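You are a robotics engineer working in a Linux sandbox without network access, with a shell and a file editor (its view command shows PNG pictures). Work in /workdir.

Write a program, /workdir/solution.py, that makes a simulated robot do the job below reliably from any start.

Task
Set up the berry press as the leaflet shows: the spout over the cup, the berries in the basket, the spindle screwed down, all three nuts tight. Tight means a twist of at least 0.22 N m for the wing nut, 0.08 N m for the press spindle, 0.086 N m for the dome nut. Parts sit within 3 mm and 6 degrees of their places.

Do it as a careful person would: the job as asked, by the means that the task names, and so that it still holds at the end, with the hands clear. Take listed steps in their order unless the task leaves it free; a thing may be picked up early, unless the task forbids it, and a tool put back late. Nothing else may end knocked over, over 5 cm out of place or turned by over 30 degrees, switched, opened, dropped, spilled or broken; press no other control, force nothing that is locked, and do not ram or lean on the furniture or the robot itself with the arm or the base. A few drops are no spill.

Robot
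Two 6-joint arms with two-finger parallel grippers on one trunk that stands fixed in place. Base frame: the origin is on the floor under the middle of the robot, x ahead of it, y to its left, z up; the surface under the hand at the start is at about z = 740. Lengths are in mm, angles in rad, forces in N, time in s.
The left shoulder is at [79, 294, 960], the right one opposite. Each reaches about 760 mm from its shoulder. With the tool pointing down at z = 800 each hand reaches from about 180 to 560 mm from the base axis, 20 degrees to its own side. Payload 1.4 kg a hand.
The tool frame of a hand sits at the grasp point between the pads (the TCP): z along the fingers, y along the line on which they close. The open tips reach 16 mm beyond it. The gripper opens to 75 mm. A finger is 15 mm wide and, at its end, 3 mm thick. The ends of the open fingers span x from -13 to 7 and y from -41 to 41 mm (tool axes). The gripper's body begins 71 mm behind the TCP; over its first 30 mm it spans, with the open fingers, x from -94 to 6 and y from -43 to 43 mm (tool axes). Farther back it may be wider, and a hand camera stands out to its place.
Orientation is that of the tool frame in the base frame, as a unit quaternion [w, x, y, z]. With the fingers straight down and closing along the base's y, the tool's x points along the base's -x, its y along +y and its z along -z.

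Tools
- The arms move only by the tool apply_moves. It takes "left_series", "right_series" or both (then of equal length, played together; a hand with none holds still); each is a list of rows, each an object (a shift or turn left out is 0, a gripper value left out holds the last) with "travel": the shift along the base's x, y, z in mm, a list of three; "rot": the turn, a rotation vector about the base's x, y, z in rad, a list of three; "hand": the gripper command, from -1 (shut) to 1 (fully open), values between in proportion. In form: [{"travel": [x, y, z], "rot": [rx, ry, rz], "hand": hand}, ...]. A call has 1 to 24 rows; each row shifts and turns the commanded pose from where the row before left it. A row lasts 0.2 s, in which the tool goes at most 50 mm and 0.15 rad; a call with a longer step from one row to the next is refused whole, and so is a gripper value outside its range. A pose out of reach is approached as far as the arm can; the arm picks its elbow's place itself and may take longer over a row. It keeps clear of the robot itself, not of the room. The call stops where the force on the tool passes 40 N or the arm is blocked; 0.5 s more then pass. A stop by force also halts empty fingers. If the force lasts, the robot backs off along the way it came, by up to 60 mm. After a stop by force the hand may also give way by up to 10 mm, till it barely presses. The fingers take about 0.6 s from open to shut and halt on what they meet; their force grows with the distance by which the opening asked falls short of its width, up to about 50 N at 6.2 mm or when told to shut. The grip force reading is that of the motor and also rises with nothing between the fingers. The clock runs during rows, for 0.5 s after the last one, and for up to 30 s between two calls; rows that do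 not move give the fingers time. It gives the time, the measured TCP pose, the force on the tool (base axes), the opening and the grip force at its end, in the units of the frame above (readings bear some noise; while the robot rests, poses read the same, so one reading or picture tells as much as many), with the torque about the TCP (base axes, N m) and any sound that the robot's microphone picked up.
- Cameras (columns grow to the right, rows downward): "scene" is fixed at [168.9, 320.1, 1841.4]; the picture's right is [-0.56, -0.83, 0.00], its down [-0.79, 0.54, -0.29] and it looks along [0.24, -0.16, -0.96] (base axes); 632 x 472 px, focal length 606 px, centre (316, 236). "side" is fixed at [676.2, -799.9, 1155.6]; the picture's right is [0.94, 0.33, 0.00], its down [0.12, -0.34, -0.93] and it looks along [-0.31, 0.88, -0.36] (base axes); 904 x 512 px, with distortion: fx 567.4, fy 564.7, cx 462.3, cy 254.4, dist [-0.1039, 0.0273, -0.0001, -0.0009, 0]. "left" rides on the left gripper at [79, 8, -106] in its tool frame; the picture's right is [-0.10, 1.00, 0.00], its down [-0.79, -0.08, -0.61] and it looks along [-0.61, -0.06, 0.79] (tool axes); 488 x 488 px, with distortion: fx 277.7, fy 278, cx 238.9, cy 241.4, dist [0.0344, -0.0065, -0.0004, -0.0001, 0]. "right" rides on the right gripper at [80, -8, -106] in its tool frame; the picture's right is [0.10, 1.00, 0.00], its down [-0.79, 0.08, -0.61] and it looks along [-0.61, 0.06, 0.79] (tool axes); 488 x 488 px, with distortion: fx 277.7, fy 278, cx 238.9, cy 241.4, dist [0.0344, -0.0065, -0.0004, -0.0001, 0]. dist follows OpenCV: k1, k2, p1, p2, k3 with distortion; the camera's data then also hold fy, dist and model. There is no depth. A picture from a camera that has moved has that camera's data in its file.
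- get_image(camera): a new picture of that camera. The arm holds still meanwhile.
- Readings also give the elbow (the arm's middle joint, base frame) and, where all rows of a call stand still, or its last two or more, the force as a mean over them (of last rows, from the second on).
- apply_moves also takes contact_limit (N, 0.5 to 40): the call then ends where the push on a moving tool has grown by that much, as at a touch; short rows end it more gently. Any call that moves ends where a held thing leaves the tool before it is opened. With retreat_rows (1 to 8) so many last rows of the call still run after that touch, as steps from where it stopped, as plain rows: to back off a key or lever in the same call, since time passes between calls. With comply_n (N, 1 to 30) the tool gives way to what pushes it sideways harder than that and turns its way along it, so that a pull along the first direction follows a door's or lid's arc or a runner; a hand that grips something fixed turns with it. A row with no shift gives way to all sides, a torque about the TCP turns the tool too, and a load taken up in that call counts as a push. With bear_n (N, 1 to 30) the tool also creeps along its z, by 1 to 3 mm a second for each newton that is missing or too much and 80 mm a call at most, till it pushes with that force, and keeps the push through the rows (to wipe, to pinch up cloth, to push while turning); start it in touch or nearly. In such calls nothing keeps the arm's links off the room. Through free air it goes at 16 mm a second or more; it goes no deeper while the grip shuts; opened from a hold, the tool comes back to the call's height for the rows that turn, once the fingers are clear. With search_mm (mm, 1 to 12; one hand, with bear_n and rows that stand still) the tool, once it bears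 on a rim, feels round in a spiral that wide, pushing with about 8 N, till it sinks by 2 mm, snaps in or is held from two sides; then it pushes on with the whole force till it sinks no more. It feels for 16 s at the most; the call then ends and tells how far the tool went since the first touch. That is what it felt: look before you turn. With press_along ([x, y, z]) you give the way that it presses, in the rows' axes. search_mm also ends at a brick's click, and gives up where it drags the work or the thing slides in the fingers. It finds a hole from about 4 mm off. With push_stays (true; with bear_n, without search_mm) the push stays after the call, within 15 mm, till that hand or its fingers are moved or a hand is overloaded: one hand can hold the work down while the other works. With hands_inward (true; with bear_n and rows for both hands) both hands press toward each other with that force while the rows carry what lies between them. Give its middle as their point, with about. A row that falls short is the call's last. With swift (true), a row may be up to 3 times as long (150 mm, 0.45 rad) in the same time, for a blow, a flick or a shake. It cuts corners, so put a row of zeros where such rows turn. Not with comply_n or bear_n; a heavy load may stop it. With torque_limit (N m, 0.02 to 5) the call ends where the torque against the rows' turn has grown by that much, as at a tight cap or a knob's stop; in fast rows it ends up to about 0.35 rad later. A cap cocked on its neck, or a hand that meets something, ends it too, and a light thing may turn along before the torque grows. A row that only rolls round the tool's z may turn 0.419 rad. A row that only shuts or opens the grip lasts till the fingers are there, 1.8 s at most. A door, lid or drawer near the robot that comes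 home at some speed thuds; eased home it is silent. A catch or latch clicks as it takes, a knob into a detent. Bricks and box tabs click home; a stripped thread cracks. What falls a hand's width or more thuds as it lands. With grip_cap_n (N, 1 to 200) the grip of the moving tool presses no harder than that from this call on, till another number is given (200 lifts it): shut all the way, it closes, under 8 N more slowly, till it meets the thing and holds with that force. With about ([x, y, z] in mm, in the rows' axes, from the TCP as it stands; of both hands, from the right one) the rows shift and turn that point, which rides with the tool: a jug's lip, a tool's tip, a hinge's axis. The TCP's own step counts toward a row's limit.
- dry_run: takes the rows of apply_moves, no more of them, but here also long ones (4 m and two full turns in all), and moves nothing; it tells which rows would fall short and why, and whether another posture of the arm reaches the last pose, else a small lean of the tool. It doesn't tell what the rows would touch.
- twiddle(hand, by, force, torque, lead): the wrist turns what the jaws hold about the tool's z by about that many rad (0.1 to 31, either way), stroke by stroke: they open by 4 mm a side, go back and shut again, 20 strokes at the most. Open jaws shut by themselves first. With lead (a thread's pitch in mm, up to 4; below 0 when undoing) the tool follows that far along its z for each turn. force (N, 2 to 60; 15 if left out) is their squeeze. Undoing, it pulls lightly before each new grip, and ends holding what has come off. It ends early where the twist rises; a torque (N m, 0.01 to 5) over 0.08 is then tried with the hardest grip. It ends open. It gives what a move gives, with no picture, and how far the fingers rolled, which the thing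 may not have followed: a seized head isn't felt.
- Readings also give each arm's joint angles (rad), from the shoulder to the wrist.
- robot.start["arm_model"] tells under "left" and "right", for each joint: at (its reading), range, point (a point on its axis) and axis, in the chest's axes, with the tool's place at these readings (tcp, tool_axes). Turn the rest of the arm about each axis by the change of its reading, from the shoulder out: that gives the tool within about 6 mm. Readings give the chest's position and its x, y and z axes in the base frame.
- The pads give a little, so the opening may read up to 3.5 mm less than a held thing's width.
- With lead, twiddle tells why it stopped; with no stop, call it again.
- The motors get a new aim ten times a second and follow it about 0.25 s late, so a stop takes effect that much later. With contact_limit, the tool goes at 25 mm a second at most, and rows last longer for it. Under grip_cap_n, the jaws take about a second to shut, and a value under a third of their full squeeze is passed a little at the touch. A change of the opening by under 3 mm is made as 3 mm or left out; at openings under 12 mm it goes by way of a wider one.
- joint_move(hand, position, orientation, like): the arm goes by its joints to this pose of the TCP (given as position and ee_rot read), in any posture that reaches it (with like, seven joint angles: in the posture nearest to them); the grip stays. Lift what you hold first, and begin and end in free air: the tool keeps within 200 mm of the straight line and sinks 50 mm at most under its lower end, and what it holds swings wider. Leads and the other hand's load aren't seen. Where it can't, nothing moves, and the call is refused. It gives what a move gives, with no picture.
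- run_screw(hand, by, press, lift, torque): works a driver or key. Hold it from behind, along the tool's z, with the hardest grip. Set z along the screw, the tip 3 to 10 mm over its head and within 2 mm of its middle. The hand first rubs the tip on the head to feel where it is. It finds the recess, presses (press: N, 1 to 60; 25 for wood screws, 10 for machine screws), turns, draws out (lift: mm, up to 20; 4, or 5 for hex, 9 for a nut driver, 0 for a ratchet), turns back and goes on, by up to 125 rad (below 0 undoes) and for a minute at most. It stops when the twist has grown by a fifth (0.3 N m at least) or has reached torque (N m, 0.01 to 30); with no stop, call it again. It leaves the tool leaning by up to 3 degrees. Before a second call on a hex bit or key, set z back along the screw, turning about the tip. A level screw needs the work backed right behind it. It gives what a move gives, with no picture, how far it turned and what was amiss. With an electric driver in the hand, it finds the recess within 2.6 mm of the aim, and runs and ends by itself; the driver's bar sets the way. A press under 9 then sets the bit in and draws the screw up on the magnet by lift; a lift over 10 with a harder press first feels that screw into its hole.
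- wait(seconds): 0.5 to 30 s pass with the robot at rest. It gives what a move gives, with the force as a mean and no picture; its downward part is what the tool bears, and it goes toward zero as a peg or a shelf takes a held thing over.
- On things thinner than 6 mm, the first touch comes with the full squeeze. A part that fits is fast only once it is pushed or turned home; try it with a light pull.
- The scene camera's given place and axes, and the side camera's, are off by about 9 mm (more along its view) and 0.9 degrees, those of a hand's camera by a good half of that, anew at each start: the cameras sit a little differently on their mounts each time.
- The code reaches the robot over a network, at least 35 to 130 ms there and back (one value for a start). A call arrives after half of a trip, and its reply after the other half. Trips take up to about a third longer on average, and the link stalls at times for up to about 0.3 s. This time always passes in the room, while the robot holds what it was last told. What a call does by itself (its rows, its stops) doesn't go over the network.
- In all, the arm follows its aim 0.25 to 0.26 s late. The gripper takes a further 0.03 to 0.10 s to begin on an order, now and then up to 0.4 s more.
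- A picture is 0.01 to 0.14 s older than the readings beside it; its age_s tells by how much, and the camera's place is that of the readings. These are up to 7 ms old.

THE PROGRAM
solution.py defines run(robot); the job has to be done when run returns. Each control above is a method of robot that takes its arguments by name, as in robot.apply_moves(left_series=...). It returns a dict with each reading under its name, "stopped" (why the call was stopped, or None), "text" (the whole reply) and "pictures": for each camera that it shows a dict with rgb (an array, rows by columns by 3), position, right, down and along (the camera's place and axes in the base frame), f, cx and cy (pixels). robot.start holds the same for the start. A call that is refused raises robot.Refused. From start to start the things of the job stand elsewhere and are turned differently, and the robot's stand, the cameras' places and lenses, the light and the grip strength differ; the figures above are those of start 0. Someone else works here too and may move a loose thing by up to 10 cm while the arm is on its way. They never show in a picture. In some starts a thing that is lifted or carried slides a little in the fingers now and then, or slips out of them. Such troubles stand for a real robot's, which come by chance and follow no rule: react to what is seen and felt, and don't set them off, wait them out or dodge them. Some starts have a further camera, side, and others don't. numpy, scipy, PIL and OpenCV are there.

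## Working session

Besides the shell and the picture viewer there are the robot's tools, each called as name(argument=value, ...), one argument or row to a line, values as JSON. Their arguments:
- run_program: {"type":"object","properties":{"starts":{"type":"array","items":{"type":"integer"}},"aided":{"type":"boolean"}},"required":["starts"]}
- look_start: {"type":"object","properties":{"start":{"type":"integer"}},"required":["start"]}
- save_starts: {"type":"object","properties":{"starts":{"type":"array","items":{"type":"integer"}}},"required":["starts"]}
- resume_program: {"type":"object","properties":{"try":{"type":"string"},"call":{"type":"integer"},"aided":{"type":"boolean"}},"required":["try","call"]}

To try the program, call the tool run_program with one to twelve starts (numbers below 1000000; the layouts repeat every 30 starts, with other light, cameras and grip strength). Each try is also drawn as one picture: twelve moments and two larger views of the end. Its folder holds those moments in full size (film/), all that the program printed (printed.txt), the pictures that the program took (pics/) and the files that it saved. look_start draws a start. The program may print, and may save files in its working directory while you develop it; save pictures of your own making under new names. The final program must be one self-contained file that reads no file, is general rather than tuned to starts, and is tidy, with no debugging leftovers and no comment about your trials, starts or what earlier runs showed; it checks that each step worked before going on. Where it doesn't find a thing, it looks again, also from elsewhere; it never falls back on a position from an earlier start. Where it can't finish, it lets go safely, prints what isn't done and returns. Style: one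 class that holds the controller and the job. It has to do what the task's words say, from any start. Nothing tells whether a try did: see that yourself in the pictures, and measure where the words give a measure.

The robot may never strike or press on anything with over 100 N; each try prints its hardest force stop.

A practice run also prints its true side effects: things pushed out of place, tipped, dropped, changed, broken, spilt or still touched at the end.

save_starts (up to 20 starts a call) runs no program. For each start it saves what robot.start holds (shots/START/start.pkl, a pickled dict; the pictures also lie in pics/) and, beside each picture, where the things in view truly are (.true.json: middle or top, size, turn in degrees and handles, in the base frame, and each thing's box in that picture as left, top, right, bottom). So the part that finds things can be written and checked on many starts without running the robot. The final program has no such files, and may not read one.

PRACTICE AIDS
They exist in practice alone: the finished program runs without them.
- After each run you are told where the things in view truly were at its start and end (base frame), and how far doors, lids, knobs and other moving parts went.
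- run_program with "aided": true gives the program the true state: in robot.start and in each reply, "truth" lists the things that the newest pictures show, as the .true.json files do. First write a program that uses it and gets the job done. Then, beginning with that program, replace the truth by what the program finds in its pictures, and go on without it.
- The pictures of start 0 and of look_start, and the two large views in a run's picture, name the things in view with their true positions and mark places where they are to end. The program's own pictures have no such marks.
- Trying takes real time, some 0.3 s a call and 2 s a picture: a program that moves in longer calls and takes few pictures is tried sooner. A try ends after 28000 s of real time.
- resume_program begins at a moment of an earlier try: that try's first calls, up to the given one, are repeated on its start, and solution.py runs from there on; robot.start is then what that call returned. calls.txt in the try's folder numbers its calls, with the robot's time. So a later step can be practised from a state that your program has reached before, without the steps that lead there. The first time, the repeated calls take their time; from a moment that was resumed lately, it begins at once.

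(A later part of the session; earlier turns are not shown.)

View /workdir/tmp/sc0.png

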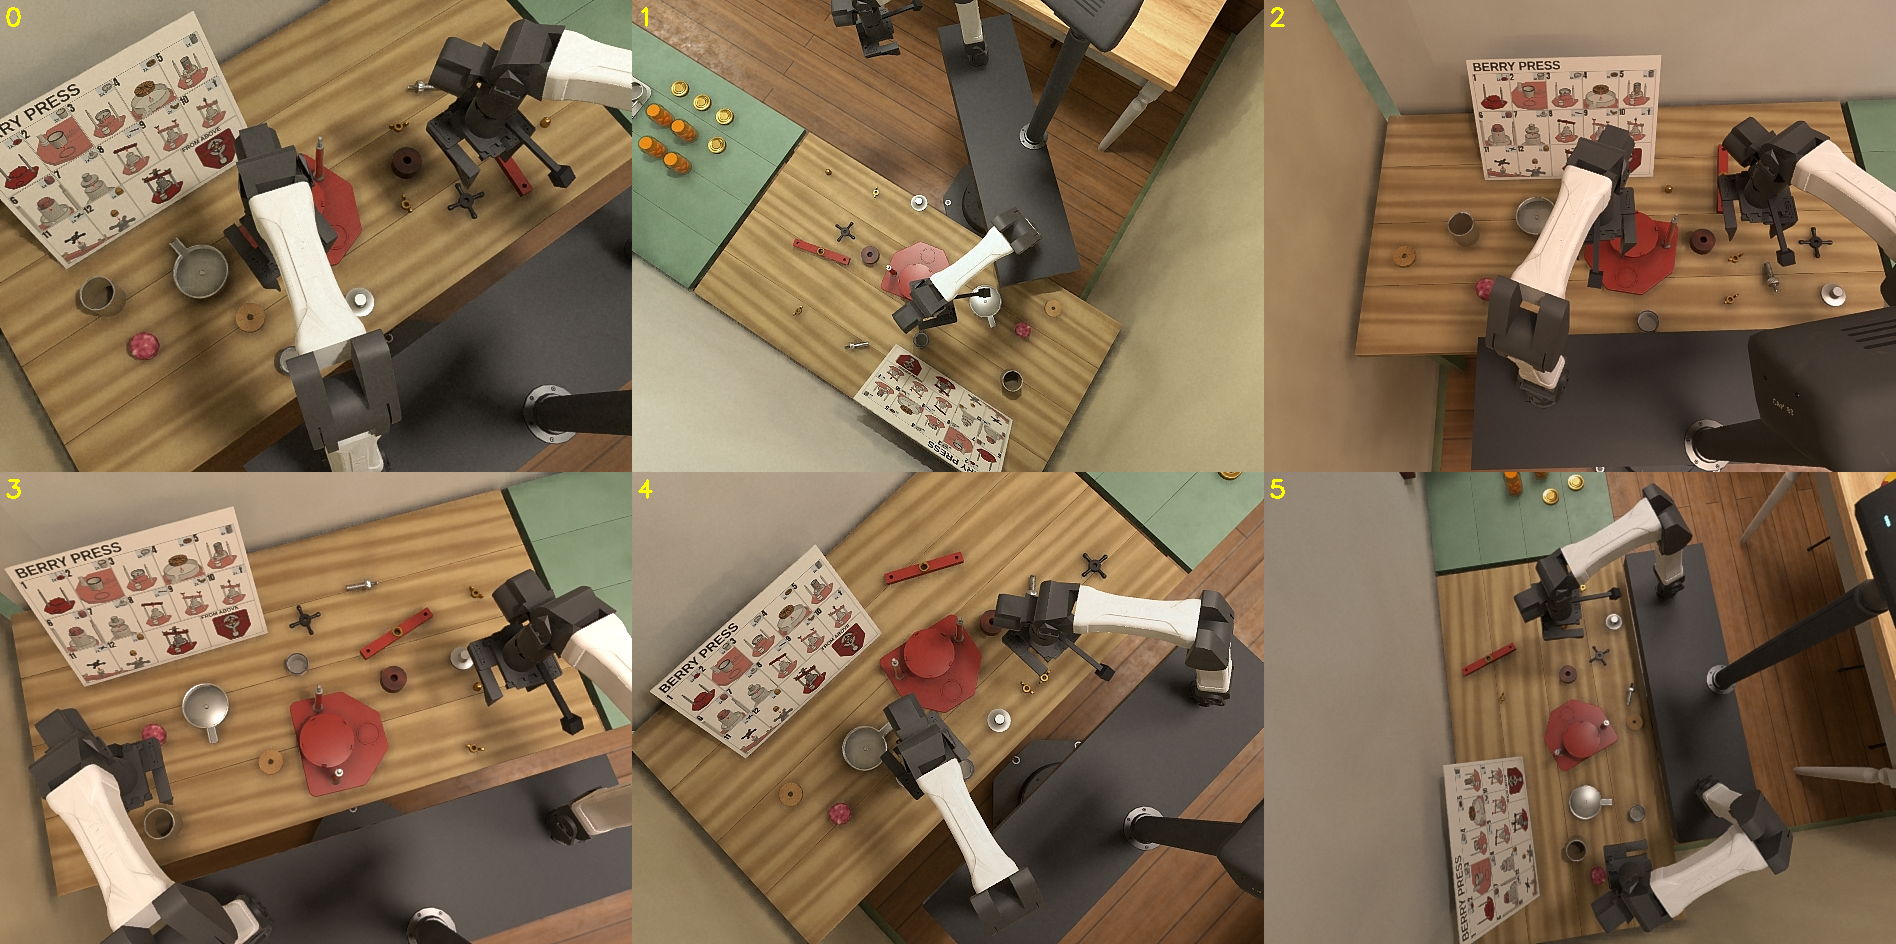

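```bash
cd /workdir; cat > tmp/lay.py <<'E'
import pickle, json, numpy as np, glob, cv2
def truth(st):
    th={}
    for f in sorted(glob.glob(f'/workdir/shots/{st}/pics/*.true.json')):
        for t in json.load(open(f))['things']:
            th[(t['name'],tuple(t['centre']))]=t
    return list(th.values())
if __name__=='__main__':
  ims=[]
  for st in range(30):
    im=np.full((230,380,3),255,np.uint8)
    P=lambda x,y:(int(190-y*0.23),int(215-x*0.23))
    for sy in (300,-300):
        cv2.circle(im,P(60,sy),3,(0,0,0),-1)
        cv2.circle(im,P(60,sy),int(0.23*560),(200,200,200),1)
    for t in truth(st):
        c=t['centre'];s=t['size'];a=np.radians(t['yaw'])
        if 'press spindle' in t['name']: s=[74,26]
        R=np.array([[np.cos(a),-np.sin(a)],[np.sin(a),np.cos(a)]])
        pts=np.array([P(*(R@np.array([i*s[0]/2,j*s[1]/2])+c[:2])) for i,j in((1,1),(1,-1),(-1,-1),(-1,1))])
        cv2.polylines(im,[pts],True,(0,0,200) if 'frame' in t['name'] else (100,100,100))
        ab={'berry press frame':'F','cross handle':'H','dome nut':'dn','enamel juice cup':'cup','grooved drain disc':'dis','leaflet':'L','muslin berry parcel':'ber','perforated press basket':'bas','press spindle':'sp','press yoke':'Y','pressing plate':'pl','spindle holder':'hol','spouted juice pan':'pan','wing nut':'w'}.get(t['name'],t['name'])
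        cv2.putText(im,ab,P(*c[:2]),0,0.35,(200,0,0),1)
        if ab=='F': cv2.line(im,P(*c[:2]),P(*(R@np.array([0,-100])+c[:2])),(0,0,200))
    cv2.putText(im,str(st),(5,20),0,0.6,(0,0,0),2)
    cv2.rectangle(im,(0,0),(379,229),(0,0,0))
    ims.append(im)
  cv2.imwrite('/workdir/tmp/lay.png',np.vstack([np.hstack(ims[i*5:i*5+5]) for i in range(6)]))
E
python3 tmp/lay.py; python3 - <<'E'
import sys; sys.path.insert(0,'/workdir/tmp')
from lay import *
import collections
names=collections.defaultdict(list)
for st in range(30):
    T=truth(st)
    for t in T: names[t['name']].append((st,t))
for n,l in names.items():
    print(n,len(l),set((tuple(t['size']),t['tilt'],tuple(t['foot_top_z'])) for s,t in l))
    d=[(min(np.hypot(t['centre'][0]-60,t['centre'][1]-sy) for sy in (300,-300))) for s,t in l]
    print('    near-shoulder dist',int(min(d)),int(max(d)))
for s,t in names['berry press frame']:
    print(s,t['centre'],t['yaw'],[int(np.hypot(t['centre'][0]-60,t['centre'][1]-sy)) for sy in (300,-300)],[ (u['centre'],u['yaw']) for q,u in names['leaflet'] if q==s],[ (u['centre'][:2]) for q,u in names['spindle holder'] if q==s])
E
```

```text
berry press frame 30 {((210.0, 188.0, 181.0), 0, (740.0, 921.0))}
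    near-shoulder dist 329 607
enamel juice cup 30 {((48.0, 46.0, 34.0), 0, (740.0, 774.0))}
    near-shoulder dist 198 550
spouted juice pan 30 {((100.0, 132.0, 20.0), 0, (740.0, 760.0))}
    near-shoulder dist 231 582
grooved drain disc 30 {((53.0, 53.0, 10.0), 0, (740.0, 750.0))}
    near-shoulder dist 226 595
perforated press basket 30 {((60.0, 60.0, 68.0), 0, (740.0, 808.0))}
    near-shoulder dist 231 629
muslin berry parcel 30 {((48.0, 47.0, 42.0), 0, (740.0, 782.0))}
    near-shoulder dist 244 565
pressing plate 30 {((53.0, 53.0, 32.0), 0, (740.0, 772.0))}
    near-shoulder dist 161 699
press yoke 30 {((188.0, 24.0, 21.0), 0, (740.0, 761.0))}
    near-shoulder dist 299 716
cross handle 30 {((78.0, 78.0, 11.0), 0, (740.0, 751.0))}
    near-shoulder dist 265 649
wing nut 60 {((40.0, 18.0, 21.0), 0, (740.0, 761.0))}
    near-shoulder dist 187 729
press spindle 30 {((26.0, 26.0, 74.0), 82, (729.0, 775.0)), ((26.0, 26.0, 74.0), 82, (731.0, 772.0))}
    near-shoulder dist 214 698
dome nut 30 {((19.0, 19.0, 20.0), 0, (740.0, 759.0))}
    near-shoulder dist 184 606
spindle holder 27 {((56.0, 56.0, 26.0), 0, (740.0, 766.0))}
    near-shoulder dist 385 542
leaflet 7 {((420.0, 193.0, 265.0), 0, (740.0, 1005.0))}
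    near-shoulder dist 576 669
0 [458.0, 109.0, 830.0] -70.0 [441, 570] [([729.0, 320.0, 873.0], -90.0)] [[445.0, -110.0]]
1 [388.0, 328.0, 830.0] -34.0 [329, 708] [([430.0, 742.0, 873.0], -45.0)] [[534.0, 237.0]]
2 [371.0, 111.0, 830.0] -101.0 [363, 515] [([675.0, 249.0, 873.0], -91.0)] [[395.0, -60.0]]
3 [349.0, 38.0, 830.0] -3.0 [390, 444] [([723.0, 338.0, 873.0], -89.0)] [[445.0, -110.0]]
4 [505.0, 56.0, 830.0] -102.0 [507, 569] [] [[495.0, -110.0]]
5 [396.0, 73.0, 830.0] 22.0 [405, 502] [([675.0, 336.0, 873.0], -90.0)] [[395.0, -110.0]]
6 [540.0, 31.0, 830.0] -15.0 [550, 583] [] [[495.0, -160.0]]
7 [472.0, 69.0, 830.0] 31.0 [472, 553] [] [[445.0, -110.0]]
8 [475.0, 14.0, 830.0] 23.0 [504, 520] [] [[545.0, -160.0]]
9 [485.0, 87.0, 830.0] 174.0 [475, 574] [] [[495.0, -110.0]]
10 [644.0, -134.0, 830.0] 24.0 [727, 607] [] [[445.0, -110.0]]
11 [502.0, -55.0, 830.0] -91.0 [566, 505] [] [[495.0, -210.0]]
12 [560.0, 46.0, 830.0] -95.0 [560, 608] [] [[545.0, -110.0]]
13 [542.0, 44.0, 830.0] 90.0 [545, 592] [] [[495.0, -160.0]]
14 [529.0, 124.0, 830.0] -94.0 [500, 632] [] []
15 [390.0, 112.0, 830.0] -179.0 [379, 527] [] [[495.0, -60.0]]
16 [477.0, 45.0, 830.0] 173.0 [488, 541] [] []
17 [492.0, -21.0, 830.0] 9.0 [538, 514] [] [[495.0, -210.0]]
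18 [492.0, 102.0, 830.0] 0.0 [475, 590] [] [[495.0, -110.0]]
19 [367.0, 86.0, 830.0] 13.0 [374, 493] [([664.0, 367.0, 873.0], -90.0)] [[445.0, -110.0]]
20 [455.0, 30.0, 830.0] -91.0 [478, 514] [] [[445.0, -160.0]]
21 [474.0, 144.0, 830.0] 2.0 [442, 607] [] [[495.0, -60.0]]
22 [617.0, -70.0, 830.0] -88.0 [668, 602] [] []
23 [489.0, 130.0, 830.0] 179.0 [461, 607] [] [[545.0, -110.0]]
24 [559.0, 107.0, 830.0] -177.0 [535, 643] [] [[545.0, -110.0]]
25 [576.0, 84.0, 830.0] 155.0 [559, 643] [] [[395.0, 40.0]]
26 [547.0, 159.0, 830.0] 91.0 [507, 669] [] [[495.0, -60.0]]
27 [388.0, 57.0, 830.0] -2.0 [408, 484] [([663.0, 314.0, 873.0], -90.0)] [[395.0, -110.0]]
28 [407.0, 27.0, 830.0] -72.0 [441, 476] [] [[445.0, -160.0]]
29 [574.0, -6.0, 830.0] -99.0 [598, 592] [] [[595.0, -210.0]]
```

View /workdir/tmp/lay.png

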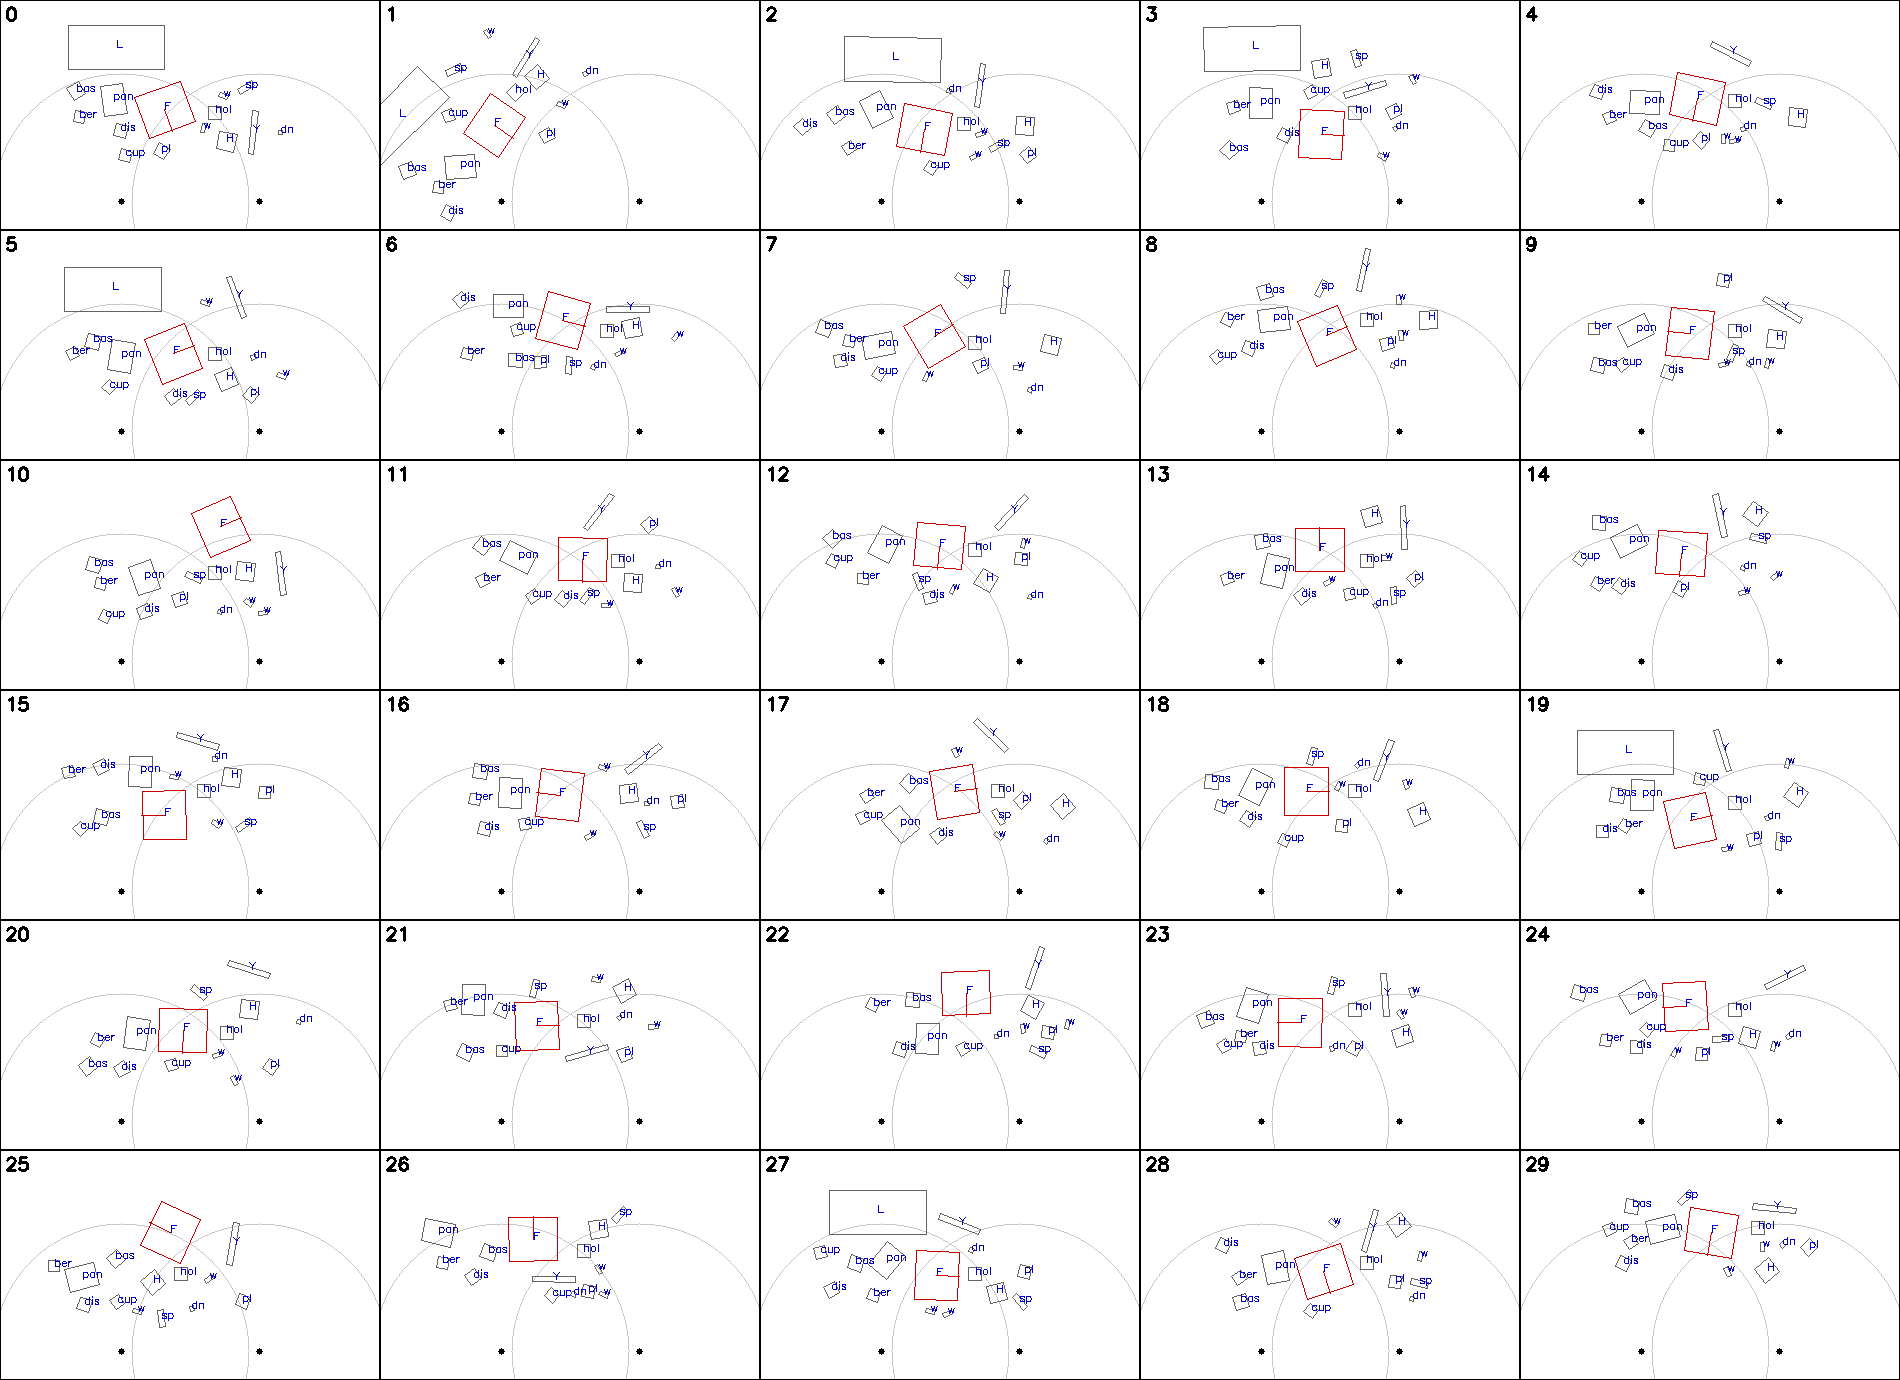

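View /workdir/tmp/sc2.png

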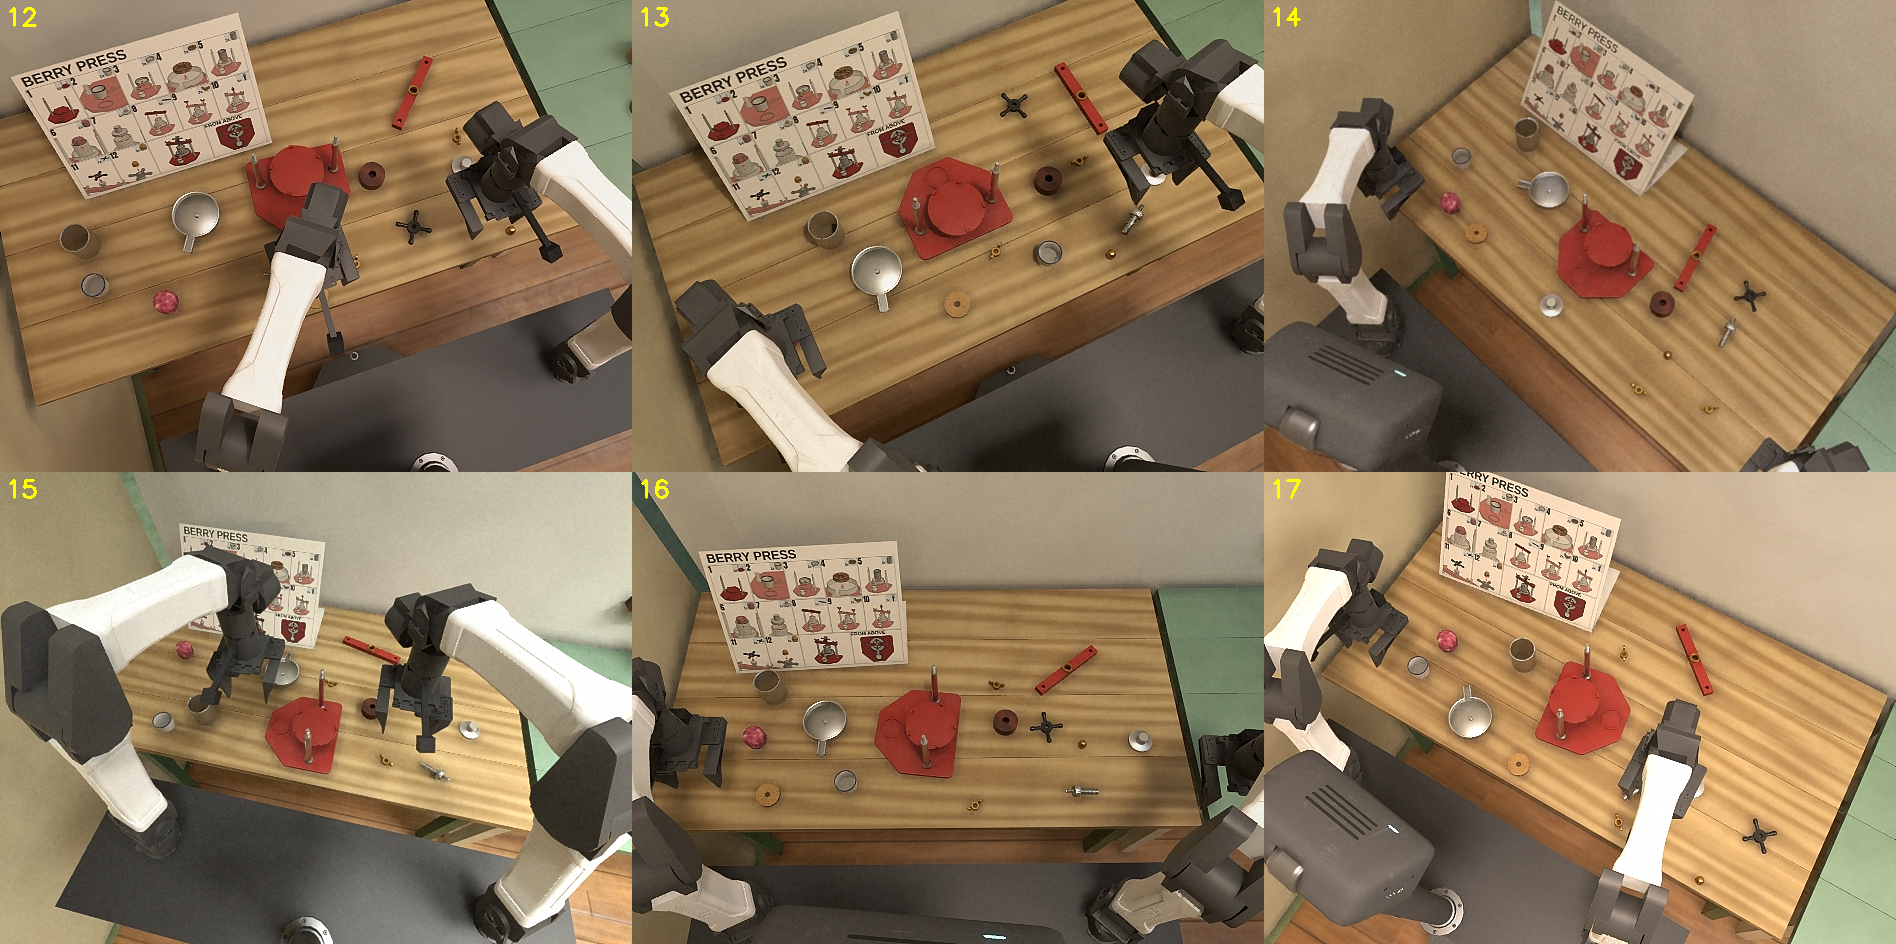

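View /workdir/tmp/sc3.png

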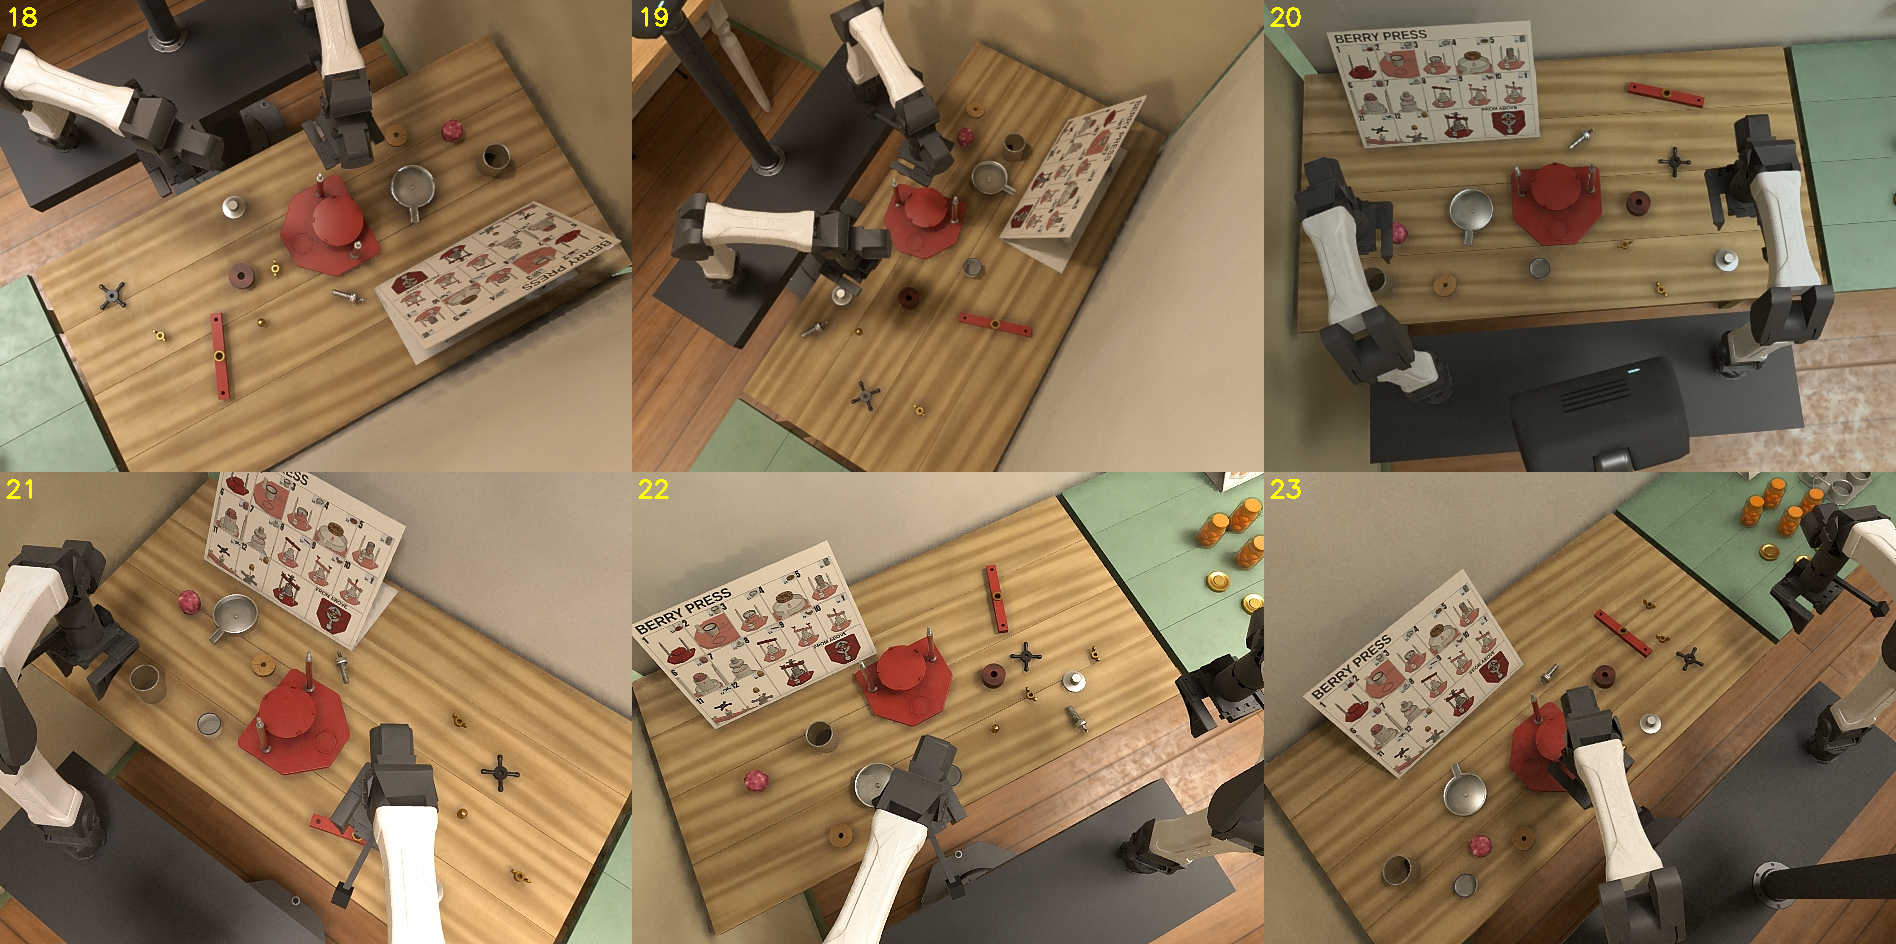

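```bash
cd /workdir; cat > solution.py <<'E'
import numpy as np, os, sys, time
from scipy.spatial.transform import Rotation as Rot
def pose(r,h):
    q=r[h+'_ee_rot']
    return np.array(r[h+'_position'],float),Rot.from_quat([q[1],q[2],q[3],q[0]]).as_matrix()
def tool(zdir,xhint):
    z=np.array(zdir,float);z/=np.linalg.norm(z)
    x=np.array(xhint,float);x-=z*(x@z);x/=np.linalg.norm(x)
    return np.stack([x,np.cross(z,x),z],1)
def run(robot):
    print(os.getcwd(),sys.version,[a for a in dir(robot) if not a.startswith('_')])
    r=robot.start
    def go(h,p,R,hand=None):
        nonlocal r
        p0,R0=pose(r,h)
        d=np.array(p)-p0;w=Rot.from_matrix(R@R0.T).as_rotvec()
        n=int(max(np.linalg.norm(d)/30,np.linalg.norm(w)/0.12))+1
        row={'travel':list(d/n),'rot':list(w/n)}
        if hand is not None: row['hand']=hand
        t=time.time()
        r=robot.apply_moves(**{h+'_series':[row]*n})
        print('GO',p,time.time()-t,list(r.keys()),list(r['pictures']),r['text'])
    n=np.array([0.89,0,-0.45]);up=np.array([0.45,0,0.89])
    c=np.array([700,320,873.])
    R=tool([0.8,0,-0.6],[-1,0,0])
    for u,v,d in [(0,60,170),(130,110,45),(0,110,45),(-130,110,45),(-130,30,45),(0,30,45),(130,30,45)]:
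        p=c-n*d+up*v+np.array([0,u,0])
        go('left',p,R)
        q=robot.get_image(camera='left')
    print(q['text'],q.keys())
    print(robot.dry_run(left_series=[{'travel':[300,0,0]}]))
E
```

```text
(no output)
```

run_program(
  starts=[0],
)

```text
start 0: the program ran to its end; ended at 13 s after 15 calls; force stops 0; side effects: none; picture: runs/003_start0/film.png
truly, at the start (base frame, mm): berry press frame middle [458.0, 109.0, 830.0], turned -70.0 degrees; enamel juice cup middle [258.0, 281.0, 757.0], turned 73.0 degrees; spouted juice pan middle [501.0, 332.0, 750.0], turned 98.0 degrees; grooved drain disc middle [366.0, 301.0, 745.0], turned -105.0 degrees; perforated press basket middle [539.0, 494.0, 774.0], turned 32.0 degrees; muslin berry parcel middle [426.0, 480.0, 761.0], turned -101.0 degrees; pressing plate middle [277.0, 123.0, 756.0], turned 58.0 degrees; press yoke middle [358.0, -275.0, 750.0], turned 174.0 degrees; cross handle middle [319.0, -159.0, 745.0], turned 169.0 degrees; wing nut middle [378.0, -60.0, 750.0], turned -11.0 degrees; wing nut middle [517.0, -146.0, 750.0], turned 66.0 degrees; press spindle middle [555.0, -243.0, 751.0], turned -57.0 degrees; dome nut middle [359.0, -394.0, 750.0], turned 3.0 degrees; spindle holder middle [445.0, -110.0, 753.0], turned -90.0 degrees; leaflet middle [729.0, 320.0, 873.0], turned -90.0 degrees
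truly, at the end (base frame, mm): berry press frame middle [458.0, 109.0, 830.0], turned -70.0 degrees; enamel juice cup middle [258.0, 281.0, 757.0], turned 73.0 degrees; spouted juice pan middle [501.0, 332.0, 750.0], turned 98.0 degrees; grooved drain disc middle [366.0, 301.0, 745.0], turned -105.0 degrees; perforated press basket middle [539.0, 494.0, 774.0], turned 32.0 degrees; muslin berry parcel middle [426.0, 480.0, 761.0], turned -101.0 degrees; pressing plate middle [277.0, 123.0, 756.0], turned 58.0 degrees; press yoke middle [358.0, -275.0, 750.0], turned 174.0 degrees; cross handle middle [319.0, -159.0, 745.0], turned 169.0 degrees; wing nut middle [378.0, -60.0, 750.0], turned -11.0 degrees; wing nut middle [517.0, -146.0, 750.0], turned 66.0 degrees; press spindle middle [555.0, -243.0, 751.0], turned -57.0 degrees; dome nut middle [359.0, -394.0, 750.0], turned 3.0 degrees; leaflet middle [729.0, 320.0, 873.0], turned -90.0 degrees; spindle holder middle [445.0, -110.0, 753.0], turned -90.0 degrees
ft joints allow a turn about the tool's z of", 'chest position', 'chest axes', 'pictures'] [] time_s: 10.9
left_position: [679.0, 313.8, 929.2]
left_ee_rot: [0.46, -0.005, 0.888, -0.004]
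left_contact_force: [5.9, 0.0, 0.1]
left_moment: [-0.01, -0.04, 0.08]
left_finger_gap: 75.1
left_grasp_force: 0.0
left_joint angles: [-0.03, 0.754, 0.0, 1.251, 0.18, 1.545, -0.005]
left_elbow: [260.9, 306.0, 1152.1]
right_position: [310.2, -120.7, 973.3]
right_ee_rot: [0.0, -0.003, 1.0, 0.004]
right_contact_force: [0.1, 0.5, 0.9]
right_moment: [0.0, 0.02, 0.03]
right_finger_gap: 75.1
right_grasp_force: 0.1
right_joint angles: [0.545, 0.274, 0.0, 1.539, 1.323, 1.564, 0.539]
right_elbow: [138.1, -253.0, 1214.1]
left joints allow a turn about the tool's z of: [2.094, -2.094]
chest position: [0.0, -0.1, 960.1]
chest axes: [[1.0, 0.0, 0.0], [0.0, 1.0, 0.0], [0.0, 0.0, 1.0]]
GO [673.45 450.   919.95] 0.9838192462921143 ['stopped', 'text', 'time_s', 'left_position', 'left_ee_rot', 'left_contact_force', 'left_moment', 'left_finger_gap', 'left_grasp_force', 'left_joint angles', 'left_elbow', 'right_position', 'right_ee_rot', 'right_contact_force', 'right_moment', 'right_finger_gap', 'right_grasp_force', 'right_joint angles', 'right_elbow', "left joints allow a turn about the tool's z of", 'chest position', 'chest axes', 'pictures'] [] time_s: 12.6
left_position: [669.6, 449.6, 927.4]
left_ee_rot: [0.457, 0.0, 0.889, 0.002]
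left_contact_force: [-1.8, -0.9, 0.1]
left_moment: [0.0, -0.05, 0.04]
left_finger_gap: 75.1
left_grasp_force: 0.1
left_joint angles: [-0.29, 0.817, 0.0, 1.138, 0.255, 1.34, -0.173]
left_elbow: [263.8, 361.0, 1141.0]
right_position: [310.2, -120.7, 973.3]
right_ee_rot: [0.0, -0.003, 1.0, 0.004]
right_contact_force: [1.6, -0.2, -0.8]
right_moment: [0.02, -0.03, 0.01]
right_finger_gap: 75.1
right_grasp_force: 0.1
right_joint angles: [0.545, 0.274, 0.0, 1.539, 1.323, 1.564, 0.539]
right_elbow: [138.1, -253.0, 1214.1]
left joints allow a turn about the tool's z of: [1.92, -2.269]
chest position: [0.0, -0.1, 960.1]
chest axes: [[1.0, 0.0, 0.0], [0.0, 1.0, 0.0], [0.0, 0.0, 1.0]]
taken dict_keys(['stopped', 'text', 'taken', 'pictures'])
{'stopped': None, 'text': 'left hand would fall short: row 1 (row 1: the arm is stretched; short by 247.0 mm and 0.0 rad; no clear posture reaches the last pose from here)', 'left hand would fall short': 'row 1 (row 1: the arm is stretched; short by 247.0 mm and 0.0 rad; no clear posture reaches the last pose from here)', 'pictures': {}}
```

```bash
cd /workdir; ls runs/003_start0 runs/003_start0/*/; head -c 600 runs/003_start0/printed.txt; cat runs/003_start0/calls.txt | cut -c1-200; grep -o "GO.\{70\}" runs/003_start0/printed.txt; python3 - <<'E'
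import cv2,glob,numpy as np
fs=sorted(glob.glob('runs/003_start0/pics/*left.png'))
ims=[cv2.resize(cv2.imread(f)[:330],None,fx=1.3,fy=1.3,interpolation=cv2.INTER_CUBIC) for f in fs[-6:]]
cv2.imwrite('tmp/a.png',np.vstack([np.hstack(ims[:3]),np.hstack(ims[3:])]))
E
```

```text
runs/003_start0:
calls.txt
film
film.png
pics
printed.txt
solution.py

runs/003_start0/film/:
00_0s.png
01_0s.png
02_6s.png
03_6s.png
04_6s.png
05_6s.png
06_13s.png
07_13s.png
08_13s.png
09_13s.png
10_13s.png
11_13s.png

runs/003_start0/pics/:
000_left.json
000_left.png
000_right.json
000_right.png
000_scene.json
000_scene.png
000_side.json
000_side.png
002_left.json
002_left.png
004_left.json
004_left.png
007_left.json
007_left.png
009_left.json
009_left.png
011_left.json
011_left.png
013_left.json
013_left.png
016_left.json
016_left.png
/workdir/runs/003_start0 3.13.15 (main, Aug  5 2026, 12:25:43) [GCC 15.3.0] ['Refused', 'start']
GO [ 575.7  320.  1002.9] 1.4476966857910156 ['stopped', 'text', 'time_s', 'left_position', 'left_ee_rot', 'left_contact_force', 'left_moment', 'left_finger_gap', 'left_grasp_force', 'left_joint angles', 'left_elbow', 'right_position', 'right_ee_rot', 'right_contact_force', 'right_moment', 'right_finger_gap', 'right_grasp_force', 'right_joint angles', 'right_elbow', "left joints allow a turn about the tool's z of", 'chest position', 'chest axes', 'pictures'] [] time_s: 2.4
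left_position: [575.7, 311 2.4 s apply_moves
2 2.5 s get_image
3 4.5 s apply_moves
4 4.5 s get_image
5 6.1 s apply_moves
6 6.2 s get_image
7 7.8 s apply_moves
8 7.8 s get_image
9 9.2 s apply_moves
10 9.3 s get_image
11 10.9 s apply_moves
12 11.0 s get_image
13 12.6 s apply_moves
14 12.7 s get_image
15 12.7 s dry_run
GO [ 575.7  320.  1002.9] 1.4476966857910156 ['stopped', 'text', 'time_s
GO [709.45 450.   991.15] 1.2480566501617432 ['stopped', 'text', 'time_s
GO [709.45 320.   991.15] 1.0592730045318604 ['stopped', 'text', 'time_s
GO [709.45 190.   991.15] 1.0658066272735596 ['stopped', 'text', 'time_s
GO [673.45 190.   919.95] 0.8801095485687256 ['stopped', 'text', 'time_s
GO [673.45 320.   919.95] 0.9783005714416504 ['stopped', 'text', 'time_s
GO [673.45 450.   919.95] 0.9838192462921143 ['stopped', 'text', 'time_s
```

View /workdir/tmp/a.png

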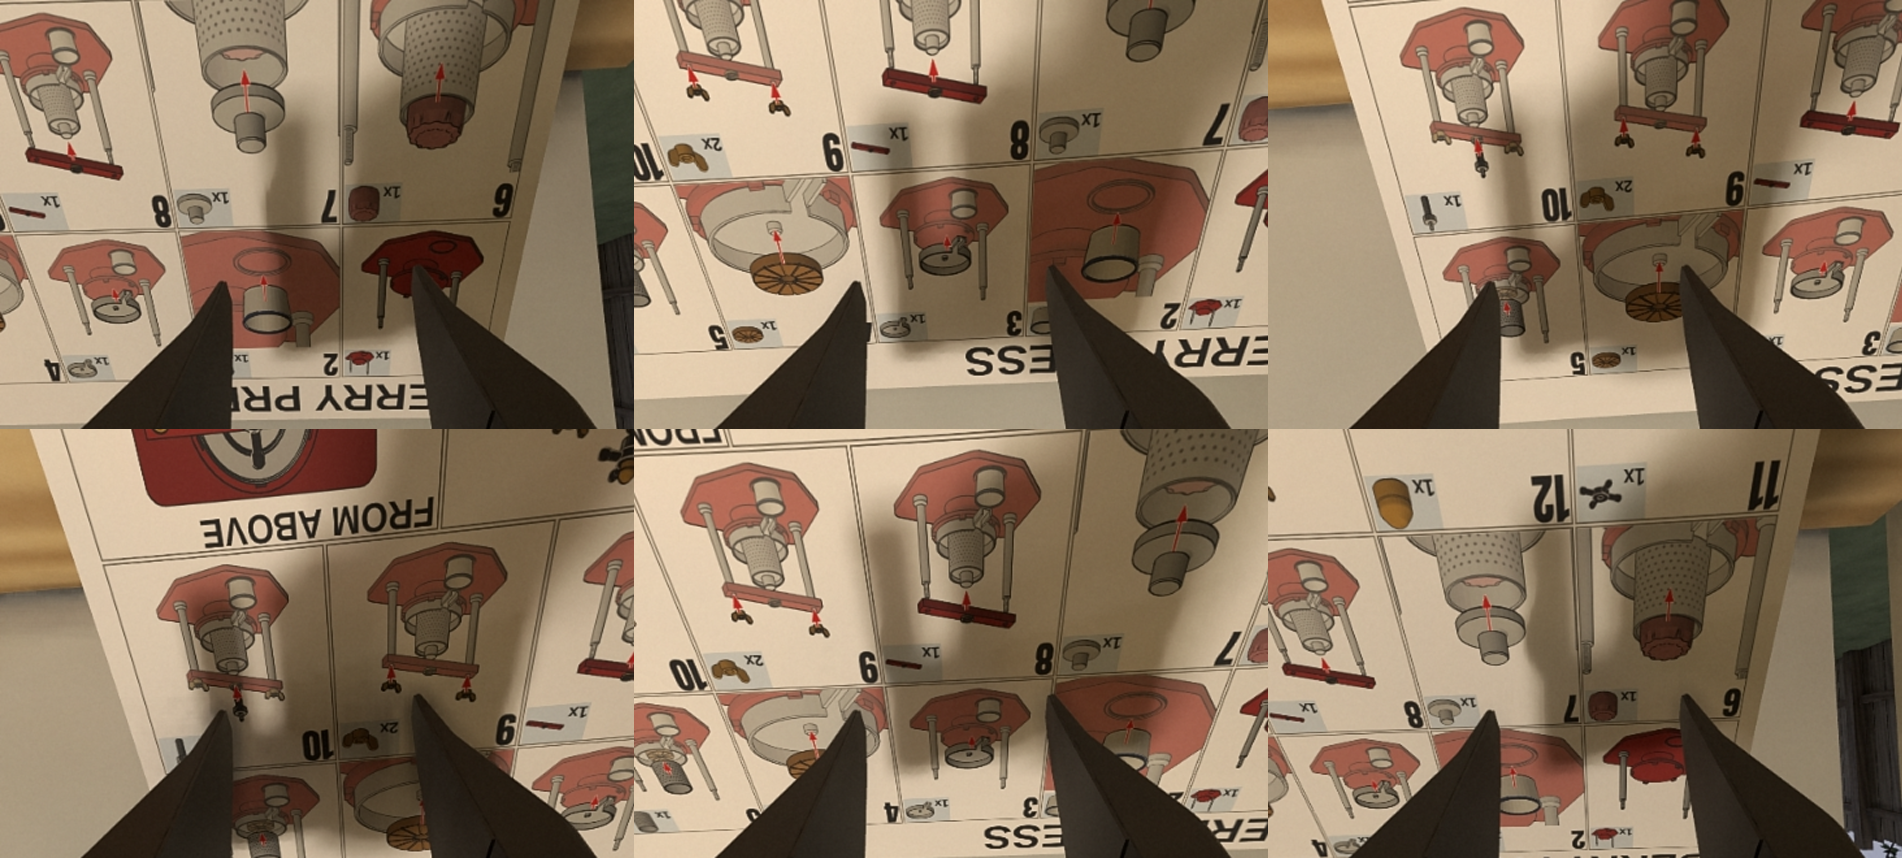

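```bash
cd /workdir; mkdir -p dev; cat > dev/ex.py <<'E'
import numpy as np, os, sys, time, pickle
from scipy.spatial.transform import Rotation as Rot
np.set_printoptions(precision=2,suppress=True,linewidth=200)
def pose(r,h):
    q=r[h+'_ee_rot']
    return np.array(r[h+'_position'],float),Rot.from_quat([q[1],q[2],q[3],q[0]]).as_matrix()
def tool(zdir,xhint):
    z=np.array(zdir,float);z/=np.linalg.norm(z)
    x=np.array(xhint,float);x-=z*(x@z);x/=np.linalg.norm(x)
    return np.stack([x,np.cross(z,x),z],1)
def rv(v): return Rot.from_rotvec(v).as_matrix()
def lg(R): return Rot.from_matrix(R).as_rotvec()
class Ex:
    def __init__(s,robot):
        s.robot=robot;s.r=robot.start;s.log=[('start',robot.start)]
    def go(s,h,p,R,hand=None,step=30,**kw):
        p0,R0=pose(s.r,h)
        d=np.array(p)-p0;w=lg(R@R0.T)
        n=int(max(np.linalg.norm(d)/step,np.linalg.norm(w)/0.12))+1
        row={'travel':list(d/n),'rot':list(w/n)}
        if hand is not None: row['hand']=hand
        while n>0:
            s.r=s.robot.apply_moves(**{h+'_series':[row]*min(n,24)},**kw);n-=24
        p1,R1=pose(s.r,h)
        print('go',h,np.array(p),'err',p1-p,np.degrees(lg(R1@R.T)),'F',s.r[h+'_contact_force'],s.r['stopped'])
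        return s.r
    def pic(s,c,tag=''):
        q=s.robot.get_image(camera=c)
        s.log.append((tag,c,q,s.r))
        return q['pictures'][c]
    def save(s):
        pickle.dump(s.log,open('log.pkl','wb'))
E
cat > solution.py <<'E'
import sys; sys.path.insert(0,'/workdir/dev')
from ex import *
def run(robot):
    e=Ex(robot)
    n=np.array([0.89,0,-0.45]);up=np.array([0.45,0,0.89])
    c=np.array([645,336,873.])
    R=tool([0.8,0,-0.6],[-1,0,0])
    e.go('left',c-n*150+up*60,R);e.pic('left')
    R=tool([0.72,0,-0.69],[-1,0,0])
    for u,v,d in [(150,-55,45),(50,-55,45),(-50,-55,45),(-150,-55,45)]:
        p=c-n*d+up*v+np.array([0,u,0])
        e.go('left',p,R);e.pic('left')
    e.save()
E
```

```text
(no output)
```

run_program(
  starts=[5],
)

```text
start 5: the program ran to its end; ended at 10 s after 10 calls; force stops 0; side effects: none; picture: runs/004_start5/film.png
truly, at the start (base frame, mm): berry press frame middle [396.0, 73.0, 830.0], turned 22.0 degrees; enamel juice cup middle [252.0, 350.0, 757.0], turned -45.0 degrees; spouted juice pan middle [386.0, 298.0, 750.0], turned -99.0 degrees; grooved drain disc middle [209.0, 75.0, 745.0], turned -50.0 degrees; perforated press basket middle [449.0, 420.0, 774.0], turned 164.0 degrees; muslin berry parcel middle [398.0, 511.0, 761.0], turned -61.0 degrees; pressing plate middle [218.0, -265.0, 756.0], turned -132.0 degrees; press yoke middle [642.0, -202.0, 750.0], turned 20.0 degrees; cross handle middle [284.0, -158.0, 745.0], turned 113.0 degrees; wing nut middle [616.0, -68.0, 750.0], turned 72.0 degrees; wing nut middle [301.0, -400.0, 750.0], turned 69.0 degrees; press spindle middle [208.0, -16.0, 751.0], turned 133.0 degrees; dome nut middle [381.0, -276.0, 750.0], turned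 105.0 degrees; spindle holder middle [395.0, -110.0, 753.0], turned -90.0 degrees; leaflet middle [675.0, 336.0, 873.0], turned -90.0 degrees
truly, at the end (base frame, mm): berry press frame middle [396.0, 73.0, 830.0], turned 22.0 degrees; enamel juice cup middle [252.0, 350.0, 757.0], turned -45.0 degrees; spouted juice pan middle [386.0, 298.0, 750.0], turned -99.0 degrees; grooved drain disc middle [209.0, 75.0, 745.0], turned -50.0 degrees; perforated press basket middle [449.0, 420.0, 774.0], turned 164.0 degrees; muslin berry parcel middle [398.0, 511.0, 761.0], turned -61.0 degrees; pressing plate middle [218.0, -265.0, 756.0], turned -132.0 degrees; press yoke middle [642.0, -202.0, 750.0], turned 20.0 degrees; cross handle middle [284.0, -158.0, 745.0], turned 113.0 degrees; wing nut middle [616.0, -68.0, 750.0], turned 72.0 degrees; wing nut middle [301.0, -400.0, 750.0], turned 69.0 degrees; press spindle middle [208.0, -16.0, 751.0], turned 133.0 degrees; dome nut middle [381.0, -276.0, 750.0], turned 105.0 degrees; leaflet middle [675.0, 336.0, 873.0], turned -90.0 degrees; spindle holder middle [395.0, -110.0, 753.0], turned -90.0 degrees
go left [538.5 336.  993.9] err [-1.3  1.3  6.7] [ 0.15 -0.46 -0.05] F [0.2, 1.4, 3.0] None
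go left [580.2 486.  844.3] err [ 0.5 -2.3 -1.9] [0.18 0.17 0.45] F [-4.1, -3.1, -0.2] None
go left [580.2 386.  844.3] err [  1.2   2.5 -10.9] [-0.54  1.19 -0.48] F [5.2, 1.9, -1.0] None
go left [580.2 286.  844.3] err [-0.8  0.9 -1. ] [ 0.3   0.21 -0.12] F [3.3, -0.2, -2.1] None
go left [580.2 186.  844.3] err [ 1.5 -0.6 12.1] [-0.12 -1.94 -0.3 ] F [0.5, 0.2, 0.8] None
```

```bash
cd /workdir; python3 - <<'E'
import cv2,glob,numpy as np
fs=sorted(glob.glob('runs/004_start5/pics/*left.png'))
ims=[cv2.resize(cv2.imread(f)[:300][::-1,::-1],None,fx=1.9,fy=1.9,interpolation=cv2.INTER_CUBIC) for f in fs[-4:]]
cv2.imwrite('tmp/a.png',np.vstack([np.hstack(ims[:2]),np.hstack(ims[2:])]))
E
```

```text
(no output)
```

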